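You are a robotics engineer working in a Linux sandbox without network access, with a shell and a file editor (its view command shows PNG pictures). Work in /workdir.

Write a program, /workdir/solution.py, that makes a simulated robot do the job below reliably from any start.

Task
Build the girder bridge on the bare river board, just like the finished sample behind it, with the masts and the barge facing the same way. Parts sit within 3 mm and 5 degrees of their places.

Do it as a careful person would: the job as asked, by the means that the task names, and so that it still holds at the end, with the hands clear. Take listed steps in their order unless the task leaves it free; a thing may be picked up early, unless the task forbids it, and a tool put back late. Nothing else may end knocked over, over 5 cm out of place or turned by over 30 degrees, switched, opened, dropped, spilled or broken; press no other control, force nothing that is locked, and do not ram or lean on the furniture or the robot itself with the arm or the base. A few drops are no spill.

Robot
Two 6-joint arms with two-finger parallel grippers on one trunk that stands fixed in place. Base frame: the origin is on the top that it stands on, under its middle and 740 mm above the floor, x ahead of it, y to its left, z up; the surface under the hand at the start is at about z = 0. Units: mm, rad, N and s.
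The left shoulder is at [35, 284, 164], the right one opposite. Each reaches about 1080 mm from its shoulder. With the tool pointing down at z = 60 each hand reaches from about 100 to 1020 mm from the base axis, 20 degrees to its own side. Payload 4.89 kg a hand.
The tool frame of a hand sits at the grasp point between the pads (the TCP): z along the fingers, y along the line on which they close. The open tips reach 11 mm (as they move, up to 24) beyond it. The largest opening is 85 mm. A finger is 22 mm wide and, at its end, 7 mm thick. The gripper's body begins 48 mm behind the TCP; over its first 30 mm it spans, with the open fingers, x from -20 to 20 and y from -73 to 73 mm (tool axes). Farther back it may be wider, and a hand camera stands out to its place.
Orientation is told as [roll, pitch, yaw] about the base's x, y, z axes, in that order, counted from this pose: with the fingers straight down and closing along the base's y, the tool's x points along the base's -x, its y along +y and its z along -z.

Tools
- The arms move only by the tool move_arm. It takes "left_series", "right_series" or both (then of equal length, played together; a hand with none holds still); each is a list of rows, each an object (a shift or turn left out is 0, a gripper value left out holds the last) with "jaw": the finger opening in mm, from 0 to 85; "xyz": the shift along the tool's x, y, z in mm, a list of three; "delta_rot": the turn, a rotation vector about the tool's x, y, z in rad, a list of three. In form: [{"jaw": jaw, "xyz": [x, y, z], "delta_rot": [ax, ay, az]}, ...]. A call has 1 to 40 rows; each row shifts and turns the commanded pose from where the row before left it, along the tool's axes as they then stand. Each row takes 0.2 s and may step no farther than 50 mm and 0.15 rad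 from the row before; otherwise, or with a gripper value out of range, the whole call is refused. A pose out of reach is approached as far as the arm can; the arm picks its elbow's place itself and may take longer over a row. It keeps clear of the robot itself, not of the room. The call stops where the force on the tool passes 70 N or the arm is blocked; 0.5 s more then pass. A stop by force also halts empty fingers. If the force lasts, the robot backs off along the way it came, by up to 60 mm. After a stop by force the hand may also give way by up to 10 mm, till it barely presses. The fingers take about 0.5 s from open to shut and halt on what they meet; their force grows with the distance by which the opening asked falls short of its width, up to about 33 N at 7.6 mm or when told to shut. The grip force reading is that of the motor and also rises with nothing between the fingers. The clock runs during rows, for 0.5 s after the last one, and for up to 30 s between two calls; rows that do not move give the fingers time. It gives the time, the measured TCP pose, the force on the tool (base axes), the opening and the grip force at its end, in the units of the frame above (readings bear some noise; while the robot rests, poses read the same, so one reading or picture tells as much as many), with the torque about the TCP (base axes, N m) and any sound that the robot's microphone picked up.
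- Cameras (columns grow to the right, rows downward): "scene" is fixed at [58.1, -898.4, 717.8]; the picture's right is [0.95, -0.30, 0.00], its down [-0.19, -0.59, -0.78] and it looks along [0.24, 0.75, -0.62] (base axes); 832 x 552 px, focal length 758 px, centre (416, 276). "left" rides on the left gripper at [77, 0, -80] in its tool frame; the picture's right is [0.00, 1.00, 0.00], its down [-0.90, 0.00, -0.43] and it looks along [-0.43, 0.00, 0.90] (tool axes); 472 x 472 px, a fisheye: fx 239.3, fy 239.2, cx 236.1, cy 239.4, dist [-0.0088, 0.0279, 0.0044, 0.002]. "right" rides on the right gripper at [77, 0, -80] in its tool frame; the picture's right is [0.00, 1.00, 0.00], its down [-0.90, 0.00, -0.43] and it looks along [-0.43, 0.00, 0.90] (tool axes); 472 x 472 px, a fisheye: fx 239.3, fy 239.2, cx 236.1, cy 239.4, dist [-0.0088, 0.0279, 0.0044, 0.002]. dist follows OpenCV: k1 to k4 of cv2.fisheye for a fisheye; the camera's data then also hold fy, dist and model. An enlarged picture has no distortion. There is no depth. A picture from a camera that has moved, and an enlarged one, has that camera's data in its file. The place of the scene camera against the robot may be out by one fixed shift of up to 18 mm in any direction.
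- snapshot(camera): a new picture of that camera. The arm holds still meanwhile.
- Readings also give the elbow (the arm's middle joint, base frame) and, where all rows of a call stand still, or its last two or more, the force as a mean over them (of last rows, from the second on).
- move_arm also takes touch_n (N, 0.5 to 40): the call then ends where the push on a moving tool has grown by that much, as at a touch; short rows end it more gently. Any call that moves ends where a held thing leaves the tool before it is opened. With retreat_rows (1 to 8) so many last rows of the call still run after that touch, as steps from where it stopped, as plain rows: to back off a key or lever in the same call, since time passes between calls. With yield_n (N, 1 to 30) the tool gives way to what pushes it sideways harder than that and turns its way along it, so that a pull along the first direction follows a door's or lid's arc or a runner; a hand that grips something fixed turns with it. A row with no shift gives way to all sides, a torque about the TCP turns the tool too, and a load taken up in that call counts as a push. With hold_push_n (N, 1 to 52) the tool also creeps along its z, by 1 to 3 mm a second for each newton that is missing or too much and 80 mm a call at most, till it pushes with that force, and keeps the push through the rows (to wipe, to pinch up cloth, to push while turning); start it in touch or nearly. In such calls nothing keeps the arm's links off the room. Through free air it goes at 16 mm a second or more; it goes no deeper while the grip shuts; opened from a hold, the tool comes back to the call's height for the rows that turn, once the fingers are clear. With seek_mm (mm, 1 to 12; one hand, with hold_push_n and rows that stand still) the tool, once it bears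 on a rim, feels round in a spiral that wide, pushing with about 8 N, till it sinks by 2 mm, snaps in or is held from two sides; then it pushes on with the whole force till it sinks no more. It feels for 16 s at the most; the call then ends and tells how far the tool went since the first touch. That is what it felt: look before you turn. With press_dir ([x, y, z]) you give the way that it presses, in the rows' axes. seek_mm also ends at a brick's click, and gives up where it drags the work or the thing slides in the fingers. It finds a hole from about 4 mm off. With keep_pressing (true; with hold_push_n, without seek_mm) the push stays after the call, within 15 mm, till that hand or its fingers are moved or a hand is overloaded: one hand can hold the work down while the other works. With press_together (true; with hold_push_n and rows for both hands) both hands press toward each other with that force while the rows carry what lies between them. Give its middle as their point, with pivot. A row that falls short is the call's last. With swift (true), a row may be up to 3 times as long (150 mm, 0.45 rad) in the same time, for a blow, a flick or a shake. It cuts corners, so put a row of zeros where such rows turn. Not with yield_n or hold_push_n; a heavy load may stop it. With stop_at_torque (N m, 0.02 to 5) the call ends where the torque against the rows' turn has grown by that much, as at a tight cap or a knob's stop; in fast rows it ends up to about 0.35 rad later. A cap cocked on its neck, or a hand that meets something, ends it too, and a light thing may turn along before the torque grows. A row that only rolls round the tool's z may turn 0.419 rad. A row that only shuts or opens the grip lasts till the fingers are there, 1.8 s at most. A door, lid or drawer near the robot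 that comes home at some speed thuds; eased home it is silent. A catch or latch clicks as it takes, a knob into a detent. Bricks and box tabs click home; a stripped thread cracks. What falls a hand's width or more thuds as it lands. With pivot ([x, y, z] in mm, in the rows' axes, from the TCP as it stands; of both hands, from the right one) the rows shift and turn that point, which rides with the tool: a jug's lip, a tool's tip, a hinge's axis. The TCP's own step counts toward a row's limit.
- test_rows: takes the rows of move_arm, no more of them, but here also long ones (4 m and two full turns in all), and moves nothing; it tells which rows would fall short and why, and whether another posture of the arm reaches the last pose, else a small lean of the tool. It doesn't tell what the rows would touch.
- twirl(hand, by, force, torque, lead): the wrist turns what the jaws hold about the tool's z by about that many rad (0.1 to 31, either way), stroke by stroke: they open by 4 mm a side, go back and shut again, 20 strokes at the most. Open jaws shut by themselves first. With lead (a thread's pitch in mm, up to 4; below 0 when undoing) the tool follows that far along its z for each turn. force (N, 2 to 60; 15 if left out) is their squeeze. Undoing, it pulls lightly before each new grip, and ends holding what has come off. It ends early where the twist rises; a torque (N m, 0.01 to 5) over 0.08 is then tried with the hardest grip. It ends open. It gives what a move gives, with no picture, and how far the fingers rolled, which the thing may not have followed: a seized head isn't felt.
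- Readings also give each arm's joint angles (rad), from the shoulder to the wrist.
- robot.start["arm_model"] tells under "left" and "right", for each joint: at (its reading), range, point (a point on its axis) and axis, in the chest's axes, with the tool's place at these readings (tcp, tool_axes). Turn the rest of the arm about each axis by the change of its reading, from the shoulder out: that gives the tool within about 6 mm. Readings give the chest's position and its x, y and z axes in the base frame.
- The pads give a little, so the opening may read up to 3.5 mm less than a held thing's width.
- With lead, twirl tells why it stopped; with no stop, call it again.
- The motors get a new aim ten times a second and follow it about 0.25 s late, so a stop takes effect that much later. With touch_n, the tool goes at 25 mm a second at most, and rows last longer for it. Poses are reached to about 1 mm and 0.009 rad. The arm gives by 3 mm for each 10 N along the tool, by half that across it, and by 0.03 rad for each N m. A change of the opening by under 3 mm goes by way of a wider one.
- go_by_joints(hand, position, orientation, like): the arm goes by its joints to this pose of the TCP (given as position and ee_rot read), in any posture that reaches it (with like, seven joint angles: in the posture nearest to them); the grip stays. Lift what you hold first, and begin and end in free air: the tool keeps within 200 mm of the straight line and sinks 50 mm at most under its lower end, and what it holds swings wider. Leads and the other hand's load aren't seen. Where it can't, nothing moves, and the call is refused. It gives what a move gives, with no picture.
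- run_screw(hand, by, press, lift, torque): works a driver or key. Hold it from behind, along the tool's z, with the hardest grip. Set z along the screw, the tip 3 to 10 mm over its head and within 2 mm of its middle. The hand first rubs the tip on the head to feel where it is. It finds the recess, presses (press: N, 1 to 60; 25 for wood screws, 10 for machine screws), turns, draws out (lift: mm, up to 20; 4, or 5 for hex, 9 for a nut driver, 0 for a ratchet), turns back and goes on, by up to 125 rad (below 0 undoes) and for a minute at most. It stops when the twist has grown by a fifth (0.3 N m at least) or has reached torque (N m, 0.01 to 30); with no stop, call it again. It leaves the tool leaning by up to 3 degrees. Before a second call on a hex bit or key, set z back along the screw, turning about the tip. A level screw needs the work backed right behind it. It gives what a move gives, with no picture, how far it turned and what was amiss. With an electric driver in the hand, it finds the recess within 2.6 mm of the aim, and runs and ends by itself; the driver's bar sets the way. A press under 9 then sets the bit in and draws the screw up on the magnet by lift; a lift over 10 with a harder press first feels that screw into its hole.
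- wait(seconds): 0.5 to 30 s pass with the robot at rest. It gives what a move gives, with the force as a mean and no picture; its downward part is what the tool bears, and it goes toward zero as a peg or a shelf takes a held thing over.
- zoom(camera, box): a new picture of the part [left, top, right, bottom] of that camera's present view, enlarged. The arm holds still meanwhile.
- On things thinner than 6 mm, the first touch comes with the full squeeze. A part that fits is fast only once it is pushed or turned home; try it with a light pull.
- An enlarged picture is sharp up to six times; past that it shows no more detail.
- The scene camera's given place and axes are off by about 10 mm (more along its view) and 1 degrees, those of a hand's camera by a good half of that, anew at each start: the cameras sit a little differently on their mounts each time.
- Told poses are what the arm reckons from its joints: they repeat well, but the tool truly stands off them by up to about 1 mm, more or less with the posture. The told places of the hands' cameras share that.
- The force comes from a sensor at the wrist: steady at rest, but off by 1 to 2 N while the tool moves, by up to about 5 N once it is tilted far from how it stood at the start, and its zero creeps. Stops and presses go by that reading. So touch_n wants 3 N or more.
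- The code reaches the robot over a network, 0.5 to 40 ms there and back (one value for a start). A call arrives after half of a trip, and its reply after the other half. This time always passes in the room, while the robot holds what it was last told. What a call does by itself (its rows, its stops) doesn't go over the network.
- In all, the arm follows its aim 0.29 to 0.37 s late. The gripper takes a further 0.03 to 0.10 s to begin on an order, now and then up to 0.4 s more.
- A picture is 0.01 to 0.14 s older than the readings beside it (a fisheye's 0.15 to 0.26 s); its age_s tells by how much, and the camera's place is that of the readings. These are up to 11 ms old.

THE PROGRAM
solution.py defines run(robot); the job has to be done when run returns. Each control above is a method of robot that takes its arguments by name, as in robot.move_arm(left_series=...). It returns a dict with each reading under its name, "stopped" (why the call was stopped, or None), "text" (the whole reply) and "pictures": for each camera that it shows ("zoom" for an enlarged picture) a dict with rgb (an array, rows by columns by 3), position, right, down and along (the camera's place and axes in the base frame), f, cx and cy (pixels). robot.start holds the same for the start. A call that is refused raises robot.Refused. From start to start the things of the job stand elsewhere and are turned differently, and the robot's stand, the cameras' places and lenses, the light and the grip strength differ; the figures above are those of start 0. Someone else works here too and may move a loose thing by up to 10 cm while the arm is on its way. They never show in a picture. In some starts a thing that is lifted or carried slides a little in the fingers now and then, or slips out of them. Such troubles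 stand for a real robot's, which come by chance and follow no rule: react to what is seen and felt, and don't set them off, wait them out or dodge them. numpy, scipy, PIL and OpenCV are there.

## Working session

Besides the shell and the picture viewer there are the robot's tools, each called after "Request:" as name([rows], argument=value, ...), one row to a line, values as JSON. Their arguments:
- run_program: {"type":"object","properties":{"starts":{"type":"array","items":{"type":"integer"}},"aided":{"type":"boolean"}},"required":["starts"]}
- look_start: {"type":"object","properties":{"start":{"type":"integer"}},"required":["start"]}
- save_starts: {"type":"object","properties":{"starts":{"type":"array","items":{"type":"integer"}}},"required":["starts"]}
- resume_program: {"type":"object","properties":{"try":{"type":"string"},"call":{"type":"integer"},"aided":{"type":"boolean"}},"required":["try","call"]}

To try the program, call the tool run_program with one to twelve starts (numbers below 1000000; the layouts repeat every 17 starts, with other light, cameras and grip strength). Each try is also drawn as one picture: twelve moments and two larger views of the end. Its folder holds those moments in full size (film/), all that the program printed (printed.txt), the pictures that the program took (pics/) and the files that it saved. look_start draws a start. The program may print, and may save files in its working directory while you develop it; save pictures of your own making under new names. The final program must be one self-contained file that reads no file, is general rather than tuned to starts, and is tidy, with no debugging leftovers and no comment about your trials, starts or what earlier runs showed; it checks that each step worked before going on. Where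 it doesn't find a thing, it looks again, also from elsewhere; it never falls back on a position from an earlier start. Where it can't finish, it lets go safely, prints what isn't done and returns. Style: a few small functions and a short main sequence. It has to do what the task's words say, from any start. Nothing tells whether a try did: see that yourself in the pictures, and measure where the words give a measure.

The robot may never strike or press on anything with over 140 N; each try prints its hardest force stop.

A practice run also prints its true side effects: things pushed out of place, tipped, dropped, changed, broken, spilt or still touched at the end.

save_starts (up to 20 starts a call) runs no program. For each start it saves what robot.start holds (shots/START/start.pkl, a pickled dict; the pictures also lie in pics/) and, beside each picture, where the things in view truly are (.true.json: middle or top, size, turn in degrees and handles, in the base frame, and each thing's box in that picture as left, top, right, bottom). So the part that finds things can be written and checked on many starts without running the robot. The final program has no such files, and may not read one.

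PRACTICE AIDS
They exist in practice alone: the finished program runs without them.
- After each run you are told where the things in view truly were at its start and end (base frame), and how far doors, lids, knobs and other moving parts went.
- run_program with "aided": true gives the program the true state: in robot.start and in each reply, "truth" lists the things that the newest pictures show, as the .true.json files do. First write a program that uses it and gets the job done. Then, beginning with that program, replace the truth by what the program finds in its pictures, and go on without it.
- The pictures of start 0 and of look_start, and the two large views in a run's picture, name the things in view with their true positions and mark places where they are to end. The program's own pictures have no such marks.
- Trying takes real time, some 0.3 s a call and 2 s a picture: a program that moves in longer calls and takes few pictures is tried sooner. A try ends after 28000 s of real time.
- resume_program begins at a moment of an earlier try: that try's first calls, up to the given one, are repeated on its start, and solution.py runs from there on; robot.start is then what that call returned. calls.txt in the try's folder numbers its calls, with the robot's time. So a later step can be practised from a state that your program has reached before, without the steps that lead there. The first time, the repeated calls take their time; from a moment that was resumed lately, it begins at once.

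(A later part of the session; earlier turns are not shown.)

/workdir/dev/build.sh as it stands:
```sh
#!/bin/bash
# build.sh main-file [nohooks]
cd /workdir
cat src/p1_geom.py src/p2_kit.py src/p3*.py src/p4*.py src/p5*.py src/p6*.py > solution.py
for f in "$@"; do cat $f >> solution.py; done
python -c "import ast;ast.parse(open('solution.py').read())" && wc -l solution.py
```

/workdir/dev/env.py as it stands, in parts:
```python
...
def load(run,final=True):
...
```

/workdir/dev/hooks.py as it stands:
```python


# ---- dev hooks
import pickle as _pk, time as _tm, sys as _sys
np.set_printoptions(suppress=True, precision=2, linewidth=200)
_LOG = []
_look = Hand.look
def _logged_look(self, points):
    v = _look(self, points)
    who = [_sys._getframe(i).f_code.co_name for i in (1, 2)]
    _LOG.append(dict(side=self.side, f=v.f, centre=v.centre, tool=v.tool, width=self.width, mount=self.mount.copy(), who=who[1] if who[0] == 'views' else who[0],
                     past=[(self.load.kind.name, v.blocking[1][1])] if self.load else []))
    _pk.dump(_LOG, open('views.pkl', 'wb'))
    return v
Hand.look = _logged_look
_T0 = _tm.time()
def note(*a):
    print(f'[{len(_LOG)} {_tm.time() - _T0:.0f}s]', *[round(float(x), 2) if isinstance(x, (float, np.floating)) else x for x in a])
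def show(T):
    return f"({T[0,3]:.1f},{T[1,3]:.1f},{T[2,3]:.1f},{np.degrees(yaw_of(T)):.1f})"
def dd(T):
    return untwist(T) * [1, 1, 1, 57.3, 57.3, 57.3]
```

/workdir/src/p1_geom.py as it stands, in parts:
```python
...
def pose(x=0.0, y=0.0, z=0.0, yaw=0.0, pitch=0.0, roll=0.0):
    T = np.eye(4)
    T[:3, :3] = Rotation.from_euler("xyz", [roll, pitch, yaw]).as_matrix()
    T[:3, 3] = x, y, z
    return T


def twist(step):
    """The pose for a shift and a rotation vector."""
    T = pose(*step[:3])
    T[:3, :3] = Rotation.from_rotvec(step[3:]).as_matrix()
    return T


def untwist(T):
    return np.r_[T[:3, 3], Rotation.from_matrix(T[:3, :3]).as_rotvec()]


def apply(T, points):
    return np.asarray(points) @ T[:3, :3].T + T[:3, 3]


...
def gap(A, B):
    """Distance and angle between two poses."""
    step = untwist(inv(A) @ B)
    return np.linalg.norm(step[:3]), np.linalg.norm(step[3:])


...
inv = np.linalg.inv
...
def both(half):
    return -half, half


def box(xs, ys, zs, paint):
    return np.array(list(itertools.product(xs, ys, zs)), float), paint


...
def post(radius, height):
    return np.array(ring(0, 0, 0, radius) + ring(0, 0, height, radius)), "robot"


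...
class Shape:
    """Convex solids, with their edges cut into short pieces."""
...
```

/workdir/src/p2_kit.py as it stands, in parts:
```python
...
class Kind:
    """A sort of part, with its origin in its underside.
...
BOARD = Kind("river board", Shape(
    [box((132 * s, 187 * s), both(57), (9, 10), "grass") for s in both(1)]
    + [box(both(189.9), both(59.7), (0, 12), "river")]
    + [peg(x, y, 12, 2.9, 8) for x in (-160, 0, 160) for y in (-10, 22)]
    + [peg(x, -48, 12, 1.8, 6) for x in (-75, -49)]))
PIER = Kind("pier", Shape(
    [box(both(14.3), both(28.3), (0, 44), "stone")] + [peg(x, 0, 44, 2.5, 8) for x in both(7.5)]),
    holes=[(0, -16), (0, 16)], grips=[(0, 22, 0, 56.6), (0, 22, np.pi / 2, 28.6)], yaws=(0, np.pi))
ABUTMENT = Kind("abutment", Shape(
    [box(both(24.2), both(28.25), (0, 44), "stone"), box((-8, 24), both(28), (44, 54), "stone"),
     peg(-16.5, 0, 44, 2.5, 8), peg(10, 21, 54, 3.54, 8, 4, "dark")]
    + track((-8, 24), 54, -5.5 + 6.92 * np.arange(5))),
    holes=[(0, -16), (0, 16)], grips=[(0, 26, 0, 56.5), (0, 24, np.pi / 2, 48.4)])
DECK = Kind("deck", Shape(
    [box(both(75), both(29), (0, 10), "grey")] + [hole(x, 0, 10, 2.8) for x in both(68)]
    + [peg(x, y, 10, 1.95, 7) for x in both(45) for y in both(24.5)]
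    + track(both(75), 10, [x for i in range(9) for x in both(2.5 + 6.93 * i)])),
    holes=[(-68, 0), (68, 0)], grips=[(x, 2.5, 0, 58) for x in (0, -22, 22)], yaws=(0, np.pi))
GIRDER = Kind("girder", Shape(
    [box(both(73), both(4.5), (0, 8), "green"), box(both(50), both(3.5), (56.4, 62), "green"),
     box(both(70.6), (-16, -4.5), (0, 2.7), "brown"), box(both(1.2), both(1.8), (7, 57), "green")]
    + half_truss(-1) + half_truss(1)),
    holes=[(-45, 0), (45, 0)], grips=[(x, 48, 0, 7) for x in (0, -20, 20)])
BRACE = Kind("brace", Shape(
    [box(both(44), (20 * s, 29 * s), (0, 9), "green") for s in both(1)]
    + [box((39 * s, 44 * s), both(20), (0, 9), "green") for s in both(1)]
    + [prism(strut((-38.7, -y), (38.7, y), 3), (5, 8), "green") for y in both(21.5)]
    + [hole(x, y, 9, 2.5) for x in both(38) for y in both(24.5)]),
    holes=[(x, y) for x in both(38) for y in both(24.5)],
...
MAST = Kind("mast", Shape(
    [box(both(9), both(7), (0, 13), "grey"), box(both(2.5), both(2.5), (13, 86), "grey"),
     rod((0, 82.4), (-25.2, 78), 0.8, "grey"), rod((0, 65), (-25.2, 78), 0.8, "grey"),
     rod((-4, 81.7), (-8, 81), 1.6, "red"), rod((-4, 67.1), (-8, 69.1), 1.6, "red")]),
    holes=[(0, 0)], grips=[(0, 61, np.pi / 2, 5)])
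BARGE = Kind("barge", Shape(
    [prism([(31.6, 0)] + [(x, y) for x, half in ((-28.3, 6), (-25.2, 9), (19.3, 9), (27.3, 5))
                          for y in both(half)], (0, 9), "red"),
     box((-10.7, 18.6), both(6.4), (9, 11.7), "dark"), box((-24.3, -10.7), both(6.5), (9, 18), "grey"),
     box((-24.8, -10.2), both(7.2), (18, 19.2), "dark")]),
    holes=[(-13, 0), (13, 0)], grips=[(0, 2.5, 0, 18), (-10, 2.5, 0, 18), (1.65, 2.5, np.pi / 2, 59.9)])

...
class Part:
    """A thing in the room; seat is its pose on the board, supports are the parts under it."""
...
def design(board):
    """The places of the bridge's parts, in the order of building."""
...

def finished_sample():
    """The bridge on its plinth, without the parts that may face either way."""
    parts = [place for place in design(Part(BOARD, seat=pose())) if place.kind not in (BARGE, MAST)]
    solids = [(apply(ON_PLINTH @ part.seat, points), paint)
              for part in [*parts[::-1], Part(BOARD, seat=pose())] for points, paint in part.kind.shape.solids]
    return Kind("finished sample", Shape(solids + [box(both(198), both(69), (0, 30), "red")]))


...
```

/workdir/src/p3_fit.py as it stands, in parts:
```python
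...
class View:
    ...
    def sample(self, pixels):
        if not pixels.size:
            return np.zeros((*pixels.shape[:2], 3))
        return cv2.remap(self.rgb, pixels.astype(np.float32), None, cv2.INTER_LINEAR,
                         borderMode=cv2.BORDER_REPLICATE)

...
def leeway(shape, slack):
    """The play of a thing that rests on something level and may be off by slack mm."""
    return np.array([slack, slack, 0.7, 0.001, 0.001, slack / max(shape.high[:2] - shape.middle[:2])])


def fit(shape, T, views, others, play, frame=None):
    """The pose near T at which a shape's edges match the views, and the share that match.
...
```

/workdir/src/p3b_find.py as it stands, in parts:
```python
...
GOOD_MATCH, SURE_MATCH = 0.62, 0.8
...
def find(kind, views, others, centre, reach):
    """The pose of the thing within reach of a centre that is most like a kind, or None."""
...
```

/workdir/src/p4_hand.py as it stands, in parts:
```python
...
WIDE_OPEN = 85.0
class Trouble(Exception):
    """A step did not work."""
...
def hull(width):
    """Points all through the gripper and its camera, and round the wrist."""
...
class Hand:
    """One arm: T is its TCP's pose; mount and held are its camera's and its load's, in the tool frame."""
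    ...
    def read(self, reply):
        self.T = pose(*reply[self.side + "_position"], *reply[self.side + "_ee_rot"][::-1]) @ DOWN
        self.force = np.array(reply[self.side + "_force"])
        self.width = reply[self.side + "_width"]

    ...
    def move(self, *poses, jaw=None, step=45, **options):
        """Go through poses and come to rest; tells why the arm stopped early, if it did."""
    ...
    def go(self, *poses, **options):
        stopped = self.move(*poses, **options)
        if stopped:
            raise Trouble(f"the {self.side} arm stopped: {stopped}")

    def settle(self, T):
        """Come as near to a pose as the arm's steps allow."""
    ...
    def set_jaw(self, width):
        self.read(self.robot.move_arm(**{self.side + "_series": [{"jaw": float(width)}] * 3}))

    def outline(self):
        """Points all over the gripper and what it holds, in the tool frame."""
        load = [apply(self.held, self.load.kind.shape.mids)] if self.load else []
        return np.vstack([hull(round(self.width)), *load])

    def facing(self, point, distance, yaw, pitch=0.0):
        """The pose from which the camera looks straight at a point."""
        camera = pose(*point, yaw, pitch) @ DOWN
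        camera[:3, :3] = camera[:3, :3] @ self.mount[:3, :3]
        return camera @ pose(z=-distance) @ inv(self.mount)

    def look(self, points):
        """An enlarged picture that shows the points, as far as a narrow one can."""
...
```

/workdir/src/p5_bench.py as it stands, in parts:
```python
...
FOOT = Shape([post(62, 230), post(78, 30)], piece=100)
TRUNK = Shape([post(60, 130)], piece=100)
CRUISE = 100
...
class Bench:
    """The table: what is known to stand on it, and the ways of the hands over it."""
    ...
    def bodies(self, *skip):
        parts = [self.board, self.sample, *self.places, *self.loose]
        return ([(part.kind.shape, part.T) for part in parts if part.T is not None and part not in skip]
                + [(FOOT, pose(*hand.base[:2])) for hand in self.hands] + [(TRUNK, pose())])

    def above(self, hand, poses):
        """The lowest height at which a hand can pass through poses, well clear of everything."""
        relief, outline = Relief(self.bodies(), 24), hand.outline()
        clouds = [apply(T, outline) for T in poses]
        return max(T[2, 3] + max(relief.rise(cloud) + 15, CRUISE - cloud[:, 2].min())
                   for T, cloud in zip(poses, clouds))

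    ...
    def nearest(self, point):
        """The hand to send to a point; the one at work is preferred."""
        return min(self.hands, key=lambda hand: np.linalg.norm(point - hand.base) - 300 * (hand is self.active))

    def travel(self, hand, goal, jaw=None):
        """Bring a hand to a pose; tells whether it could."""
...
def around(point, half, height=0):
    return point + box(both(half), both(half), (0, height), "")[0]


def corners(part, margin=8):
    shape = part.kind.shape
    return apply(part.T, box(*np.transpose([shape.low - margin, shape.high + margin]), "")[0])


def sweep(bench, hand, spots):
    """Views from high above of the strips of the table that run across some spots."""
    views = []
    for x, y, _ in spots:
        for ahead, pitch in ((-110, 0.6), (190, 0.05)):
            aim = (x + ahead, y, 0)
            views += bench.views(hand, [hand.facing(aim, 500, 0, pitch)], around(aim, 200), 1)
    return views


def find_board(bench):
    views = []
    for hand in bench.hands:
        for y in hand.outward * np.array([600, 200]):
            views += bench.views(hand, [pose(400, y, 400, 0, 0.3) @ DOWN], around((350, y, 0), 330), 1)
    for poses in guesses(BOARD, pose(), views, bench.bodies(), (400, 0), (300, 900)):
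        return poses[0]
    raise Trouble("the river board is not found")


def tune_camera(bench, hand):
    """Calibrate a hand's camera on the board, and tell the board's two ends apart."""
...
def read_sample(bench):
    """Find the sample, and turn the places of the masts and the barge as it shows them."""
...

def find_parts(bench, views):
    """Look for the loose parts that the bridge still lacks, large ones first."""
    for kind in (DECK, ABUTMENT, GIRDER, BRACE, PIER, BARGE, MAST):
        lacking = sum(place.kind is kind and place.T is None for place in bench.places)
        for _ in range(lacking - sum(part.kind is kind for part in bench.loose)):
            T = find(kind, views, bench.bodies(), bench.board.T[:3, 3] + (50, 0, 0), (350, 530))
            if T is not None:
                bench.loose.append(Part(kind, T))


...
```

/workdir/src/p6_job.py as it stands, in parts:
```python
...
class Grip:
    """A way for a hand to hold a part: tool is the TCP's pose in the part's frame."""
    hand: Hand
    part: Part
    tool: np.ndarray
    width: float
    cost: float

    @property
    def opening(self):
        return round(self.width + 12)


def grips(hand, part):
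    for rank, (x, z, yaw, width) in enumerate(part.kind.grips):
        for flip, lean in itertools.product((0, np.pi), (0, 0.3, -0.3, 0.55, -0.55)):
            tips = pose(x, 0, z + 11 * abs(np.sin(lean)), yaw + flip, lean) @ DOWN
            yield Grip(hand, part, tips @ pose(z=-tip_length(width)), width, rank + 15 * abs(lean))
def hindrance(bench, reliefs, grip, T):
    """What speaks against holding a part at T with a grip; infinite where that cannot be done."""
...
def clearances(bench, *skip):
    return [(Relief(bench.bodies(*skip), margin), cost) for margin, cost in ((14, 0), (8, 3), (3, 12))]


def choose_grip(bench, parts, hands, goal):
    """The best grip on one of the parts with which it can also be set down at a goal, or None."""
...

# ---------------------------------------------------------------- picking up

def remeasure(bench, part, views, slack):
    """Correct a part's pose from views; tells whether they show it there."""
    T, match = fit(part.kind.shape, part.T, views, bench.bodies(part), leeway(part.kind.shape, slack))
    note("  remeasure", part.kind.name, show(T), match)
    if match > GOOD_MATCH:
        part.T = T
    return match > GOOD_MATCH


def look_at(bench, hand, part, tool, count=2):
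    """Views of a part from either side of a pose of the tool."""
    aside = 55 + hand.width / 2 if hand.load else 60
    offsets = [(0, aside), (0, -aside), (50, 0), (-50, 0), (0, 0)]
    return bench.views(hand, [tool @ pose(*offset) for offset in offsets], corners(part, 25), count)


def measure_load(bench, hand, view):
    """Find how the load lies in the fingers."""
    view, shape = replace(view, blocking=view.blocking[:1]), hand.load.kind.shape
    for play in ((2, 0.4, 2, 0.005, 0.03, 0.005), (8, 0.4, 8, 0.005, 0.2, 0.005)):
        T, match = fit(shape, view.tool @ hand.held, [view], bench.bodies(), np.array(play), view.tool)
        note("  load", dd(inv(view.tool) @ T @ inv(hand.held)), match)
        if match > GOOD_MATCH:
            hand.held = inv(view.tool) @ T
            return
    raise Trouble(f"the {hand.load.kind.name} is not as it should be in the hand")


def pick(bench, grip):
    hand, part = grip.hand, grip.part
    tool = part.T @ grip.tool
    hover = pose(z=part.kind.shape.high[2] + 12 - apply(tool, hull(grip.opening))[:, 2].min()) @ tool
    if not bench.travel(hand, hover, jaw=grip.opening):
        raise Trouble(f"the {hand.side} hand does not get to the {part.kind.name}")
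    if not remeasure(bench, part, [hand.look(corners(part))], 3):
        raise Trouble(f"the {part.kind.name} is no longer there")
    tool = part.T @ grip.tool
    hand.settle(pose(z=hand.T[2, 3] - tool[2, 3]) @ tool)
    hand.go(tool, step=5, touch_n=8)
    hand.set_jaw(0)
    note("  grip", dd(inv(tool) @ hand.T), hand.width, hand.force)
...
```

View /tmp/m.png

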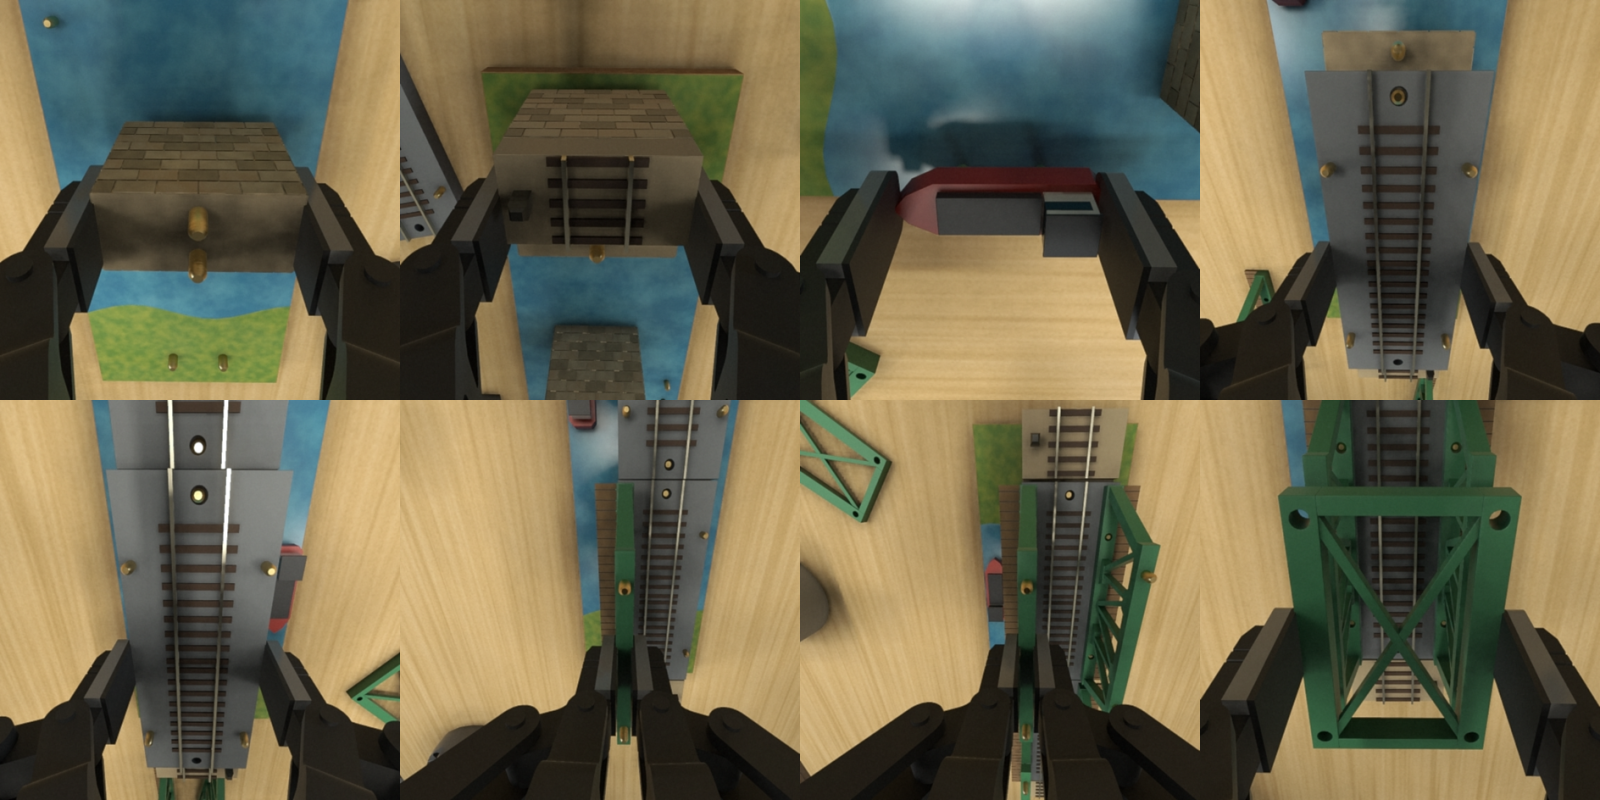

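View /workdir/runs/012_start0/film/11_795s.png

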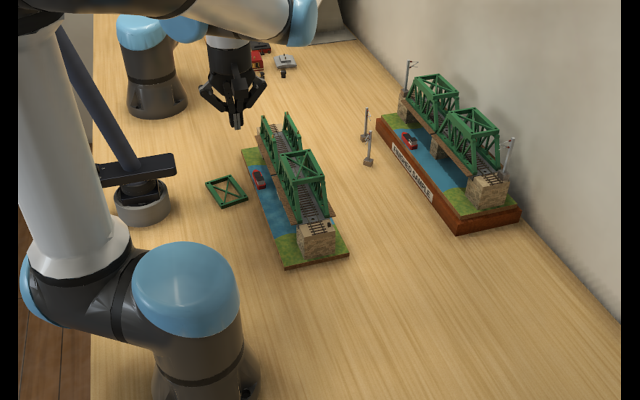

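```bash
cd /workdir && python - <<'E'
p='src/p2_kit.py';s=open(p).read()
s=s.replace('(x, 2.5, 0, 58)','(x, 1.2, 0, 58)').replace('[(0, 2.5, 0, 18), (-10, 2.5, 0, 18), (1.65, 2.5, np.pi / 2, 59.9)]','[(0, 1.2, 0, 18), (-10, 1.2, 0, 18), (1.65, 1.2, np.pi / 2, 59.9)]')
i=s.index('def finished_sample')
s=s[:i]+'''def assembly(name, bodies):
    """Several (shape, pose) pairs as one thing."""
    return Kind(name, Shape([(apply(T, points), paint) for shape, T in bodies for points, paint in shape.solids]))


ON_PLINTH = pose(z=30)
SAMPLE = assembly("finished sample", [
    *[(place.kind.shape, ON_PLINTH @ place.seat) for place in design(Part(BOARD, seat=pose()))[::-1]
      if place.kind not in (BARGE, MAST)],
    (BOARD.shape, ON_PLINTH), (Shape([box(both(198), both(69), (0, 30), "red")]), pose())])
'''
open(p,'w').write(s)

p='src/p5_bench.py';s=open(p).read()
s=s.replace('post(60, 130)','post(70, 130)')
i=s.index('def sweep');j=s.index('def find_board')
s=s[:i]+s[j:]
i=s.index('def find_parts')
s=s[:i]+'''def remeasure(bench, part, views, slack):
    """Correct a part's pose from views; tells whether they show it there."""
    T, match = fit(part.kind.shape, part.T, views, bench.bodies(part), leeway(part.kind.shape, slack))
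    note("  remeasure", part.kind.name, show(T), match)
    if match > GOOD_MATCH:
        part.T = T
    return match > GOOD_MATCH


def measure_bridge(bench, views, reach=0):
    """Correct the poses of the board and all on it; with a reach, it is sought if it has moved."""
    built = [bench.board, *[place for place in bench.places if place.T is not None]]
    back, others = inv(bench.board.T), bench.bodies(*built)
    bridge = assembly("bridge", [(part.kind.shape, back @ part.T) for part in built])
    T, match = fit(bridge.shape, bench.board.T, views, others, leeway(bridge.shape, 3))
    note("  bridge", show(T), match)
    if match < GOOD_MATCH:
        T = find(bridge, views, others, bench.board.T[:3, 3], reach) if reach else None
    if T is None:
        raise Trouble("the river board is not where it was")
    for part in built:
        part.T = T @ back @ part.T


def sweep(bench, turn):
    """Views from high above of the table round the board, with the hand at a turn."""
    views = []
    spots = bench.board.T[:3, 3] + np.outer(np.arange(-450, 451, 150), (0, 1, 0))
    for spot in spots[::-int(bench.active.outward)]:
        hand = bench.nearest(spot)
        for ahead, pitch in ((-110, 0.6), (190, 0.05)):
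            aim = spot + (ahead, 0, 0)
            views += bench.views(hand, [hand.facing(aim, 500, turn, pitch)], around(aim, 200), 1)
    return views


def take_stock(bench, turn=0.0):
    """See what still stands where it was known to, and find the other parts, large ones first."""
    views = sweep(bench, turn)
    measure_bridge(bench, views, 130)
    bench.loose = [part for part in bench.loose if remeasure(bench, part, views, 2)]
    for kind in (DECK, ABUTMENT, GIRDER, BRACE, PIER, BARGE, MAST):
        wanted = sum(place.kind is kind and place.T is None for place in bench.places)
        for _ in range(wanted - sum(part.kind is kind for part in bench.loose)):
            T = find(kind, views, bench.bodies(), bench.board.T[:3, 3] + (50, 0, 0), (350, 530))
            note("  stock", kind.name, T is not None and show(T))
            if T is not None:
                bench.loose.append(Part(kind, T))


def survey(bench):
    bench.board.T = find_board(bench)
    for hand in bench.hands[::-1]:
        tune_camera(bench, hand)
    read_sample(bench)
    take_stock(bench)
'''
open(p,'w').write(s)

p='src/p6_job.py';s=open(p).read()
i=s.index('# ---------------------------------------------------------------- picking up')
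s=s[:i]+'''# ---------------------------------------------------------------- picking up

def look_at(bench, hand, part, tool, count=2):
    """Views of a part from either side of a pose of the tool."""
    offsets = [(0, 60), (0, -60), (50, 0), (-50, 0), (0, 0)]
    return bench.views(hand, [tool @ pose(*offset) for offset in offsets], corners(part, 25), count)


def pick(bench, grip, views):
    hand, part = grip.hand, grip.part
    tool = part.T @ grip.tool
    hover = pose(z=corners(part, 12)[:, 2].max() - apply(tool, hull(grip.opening))[:, 2].min()) @ tool
    if not bench.travel(hand, hover, jaw=grip.opening):
        raise Trouble(f"the {hand.side} hand does not get to the {part.kind.name}")
    view = hand.look(corners(part))
    if not remeasure(bench, part, [view], 3) or not remeasure(bench, part, [*views, view], 1):
        raise Trouble(f"the {part.kind.name} is no longer there")
    tool = part.T @ grip.tool
    hand.settle(pose(z=hand.T[2, 3] - tool[2, 3]) @ tool)
    hand.go(tool, step=5, touch_n=8)
    hand.settle(tool)
    hand.set_jaw(0)
    note("  grip", dd(inv(tool) @ hand.T), hand.width, hand.force)
    if not -4 < hand.width - grip.width < 2:
        raise Trouble(f"the fingers missed the {part.kind.name}")
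    uncentred = untwist(inv(hand.T) @ tool) * (1, 0, 1, 0, 1, 0)
    hand.load, hand.held = part, twist(uncentred) @ inv(grip.tool)
    bench.loose.remove(part)


def measure_load(bench, hand, view):
    """Find how the load lies in the fingers: it has slid along them, or else in any way."""
    view, shape = replace(view, blocking=view.blocking[:1]), hand.load.kind.shape
    plays = np.array([(0.03, 0.4, 4, 0.005, 0.03, 0.005), (8, 0.4, 8, 0.005, 0.2, 0.005)])
    results = [fit(shape, view.tool @ hand.held, [view], bench.bodies(), play, view.tool) for play in plays]
    for T, match in results: note("  load", dd(inv(view.tool) @ T @ inv(hand.held)), match)
    T, match = results[int(results[1][1] > results[0][1] + 0.04)]
    if match < GOOD_MATCH:
        raise Trouble(f"the {hand.load.kind.name} is not as it should be in the hand")
    hand.held = inv(view.tool) @ T


# ---------------------------------------------------------------- putting in place

HOVER = 13
NUDGES = [(0, 0)] + [(r * np.cos(a), r * np.sin(a)) for r, first in ((1.2, 0), (2, 0.5))
                     for a in np.pi * (np.array([0, 1, 0.5, 1.5]) + first / 2)]


def measure_site(bench, place, views):
    """Measure the parts that carry a place; gives the pose that their pegs ask for."""
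    measure_bridge(bench, views)
    for support in place.supports:
        remeasure(bench, support, views, 0.7)
    holes = np.array([(x, y, 0.0) for x, y in place.kind.holes])
    T = place.supports[0].T @ inv(place.supports[0].seat) @ place.seat
    misses = []
    for hole in apply(place.seat, holes):
        under = min(place.supports, key=lambda support: np.linalg.norm(support.seat[:3, 3] - hole))
        misses.append(apply(inv(T) @ under.T @ inv(under.seat), hole))
    misses = misses - holes
    return T @ pose(*misses.mean(0), np.cross(holes, misses)[:, 2].sum() / ((holes ** 2).sum() + 1))


def best_turn(bench, grip, goal):
    """Of the turns that leave a part as it is, the one with which it is best set down at a goal."""
    reliefs = clearances(bench, grip.part)
    return min((pose(yaw=yaw) for yaw in grip.part.kind.yaws),
               key=lambda turn: hindrance(bench, reliefs, grip, goal @ turn))


def carry(bench, hand, goal, rise):
    """Bring the load to some way above a goal, and see how it lies in the hand."""
    if not bench.travel(hand, pose(z=rise) @ goal @ inv(hand.held)):
        raise Trouble(f"the {hand.side} hand does not get there with the {hand.load.kind.name}")
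    view = hand.look(corners(Part(hand.load.kind, goal), 15))
    measure_load(bench, hand, view)
    return view


def lower(hand, goal, rise):
    """Let the load down gently on a goal; tells how far above it the load is stopped."""
    tool = goal @ inv(hand.held)
    hand.settle(pose(z=rise) @ tool)
    note("  settled", dd(inv(goal) @ hand.T @ hand.held), hand.force)
    stopped = hand.move(pose(z=-rise - 4) @ hand.T, step=1, touch_n=8)
    note("  down", dd(inv(goal) @ hand.T @ hand.held), hand.force, bool(stopped))
    if not stopped or not hand.holding:
        raise Trouble("the part in the hand is lost or meets nothing")
    return hand.T[2, 3] - tool[2, 3]


def put(bench, grip, place, views):
    hand, turn = grip.hand, best_turn(bench, grip, bench.board.T @ place.seat)
    view = carry(bench, hand, measure_site(bench, place, views) @ turn, HOVER + 6)
    goal = measure_site(bench, place, [*views, view])
    for nudge in NUDGES:
        if lower(hand, goal @ pose(*nudge) @ turn, HOVER - 2) < 2:
            hand.let_go()
            place.T = goal
            return
        hand.go(pose(z=6) @ hand.T)
    raise Trouble(f"the {place.kind.name} does not go onto its pegs")


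def verify(bench, place, views):
    """Make sure that a part sits in its place."""
    seen = remeasure(bench, place, views, 2)
    distance, angle = gap(bench.board.T @ place.seat, place.T)
    note("  placed", dd(inv(bench.board.T @ place.seat) @ place.T))
    if not seen or distance > 2.5 or angle > 0.07:
        place.T = None
        raise Trouble(f"the {place.kind.name} does not sit in its place")


def build(bench, place):
    kind, goal = place.kind, bench.board.T @ place.seat
    grip = choose_grip(bench, [part for part in bench.loose if part.kind is kind], bench.hands, goal)
    if grip is None:
        raise Trouble(f"there is no {kind.name} that can be brought to its place")
    part, hand = grip.part, grip.hand
    note(place.kind.name, hand.side, show(part.T), "cost", grip.cost)
    site_views = look_at(bench, hand, Part(kind, goal), goal @ best_turn(bench, grip, goal) @ grip.tool)
    views = look_at(bench, hand, part, part.T @ grip.tool)
    T = find(kind, views, bench.bodies(part), part.T[:3, 3], 30)
    if T is None:
        raise Trouble(f"the {kind.name} is no longer there")
    part.T = T
    note("  found", show(part.T))
    grip = choose_grip(bench, [part], [hand], goal)
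    if grip is None:
        raise Trouble(f"the {kind.name} needs another grip")
    pick(bench, grip, views)
    put(bench, grip, place, site_views)
    verify(bench, place, look_at(bench, hand, place, hand.T, 1))


def free_hand(bench):
    hand = bench.active
    note("  free", hand.holding, hand.T[:3, 3], hand.width)
    if hand.holding:
        raise SystemExit("still holding")
    hand.load = None
    hand.go(pose(z=max(bench.above(hand, [hand.T]) - hand.T[2, 3], 0)) @ hand.T, jaw=min(hand.width + 12, WIDE_OPEN))
    hand.set_jaw(WIDE_OPEN)
'''
open(p,'w').write(s)

p='src/p4_hand.py';s=open(p).read()
s=s.replace('''    def outline(self):''','''    @property
    def holding(self):
        return self.load is not None and self.width > 2

    def let_go(self):
        self.set_jaw(min(self.width + 12, WIDE_OPEN))
        self.load = None

    def outline(self):''')
open(p,'w').write(s)
E
cat > dev/main.py <<'E'


def run(robot):
    bench = Bench(robot)
    try:
        survey(bench)
    finally:
        _pk.dump({h.side: h.mount for h in bench.hands}, open('mounts.pkl', 'wb'))
    note('board', show(bench.board.T), 'sample', show(bench.sample.T), len(bench.loose))
    for place in bench.places:
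        for attempt in range(3):
            if any(s.T is None for s in place.supports) or (attempt > 1 and not any(p.kind is place.kind for p in bench.loose)):
                break
            try:
                build(bench, place)
                break
            except Trouble as trouble:
                note('TROUBLE', trouble)
                _EV.append(f'{len(_LOG)} {place.kind.name}: {str(trouble)[:90]}')
                free_hand(bench)
                take_stock(bench, 0.3 * attempt)
    print(' ' * 900)
    print('\n'.join(_EV))
    print('NOT DONE', [p.kind.name for p in bench.places if p.T is None])
E
cat >> dev/hooks.py <<'E'
_EV = []
_read = Hand.read
def _logged_read(self, reply):
    _read(self, reply)
    for line in reply.get('text', '').split('\n'):
        if 'sound' in line.lower() or 'left the tool' in line: note('  >>', line[:200], self.T[:3, 3], self.width, reply.get('time_s'))
Hand.read = _logged_read
E
dev/build.sh dev/main.py dev/hooks.py
```

```text
1172 solution.py
```

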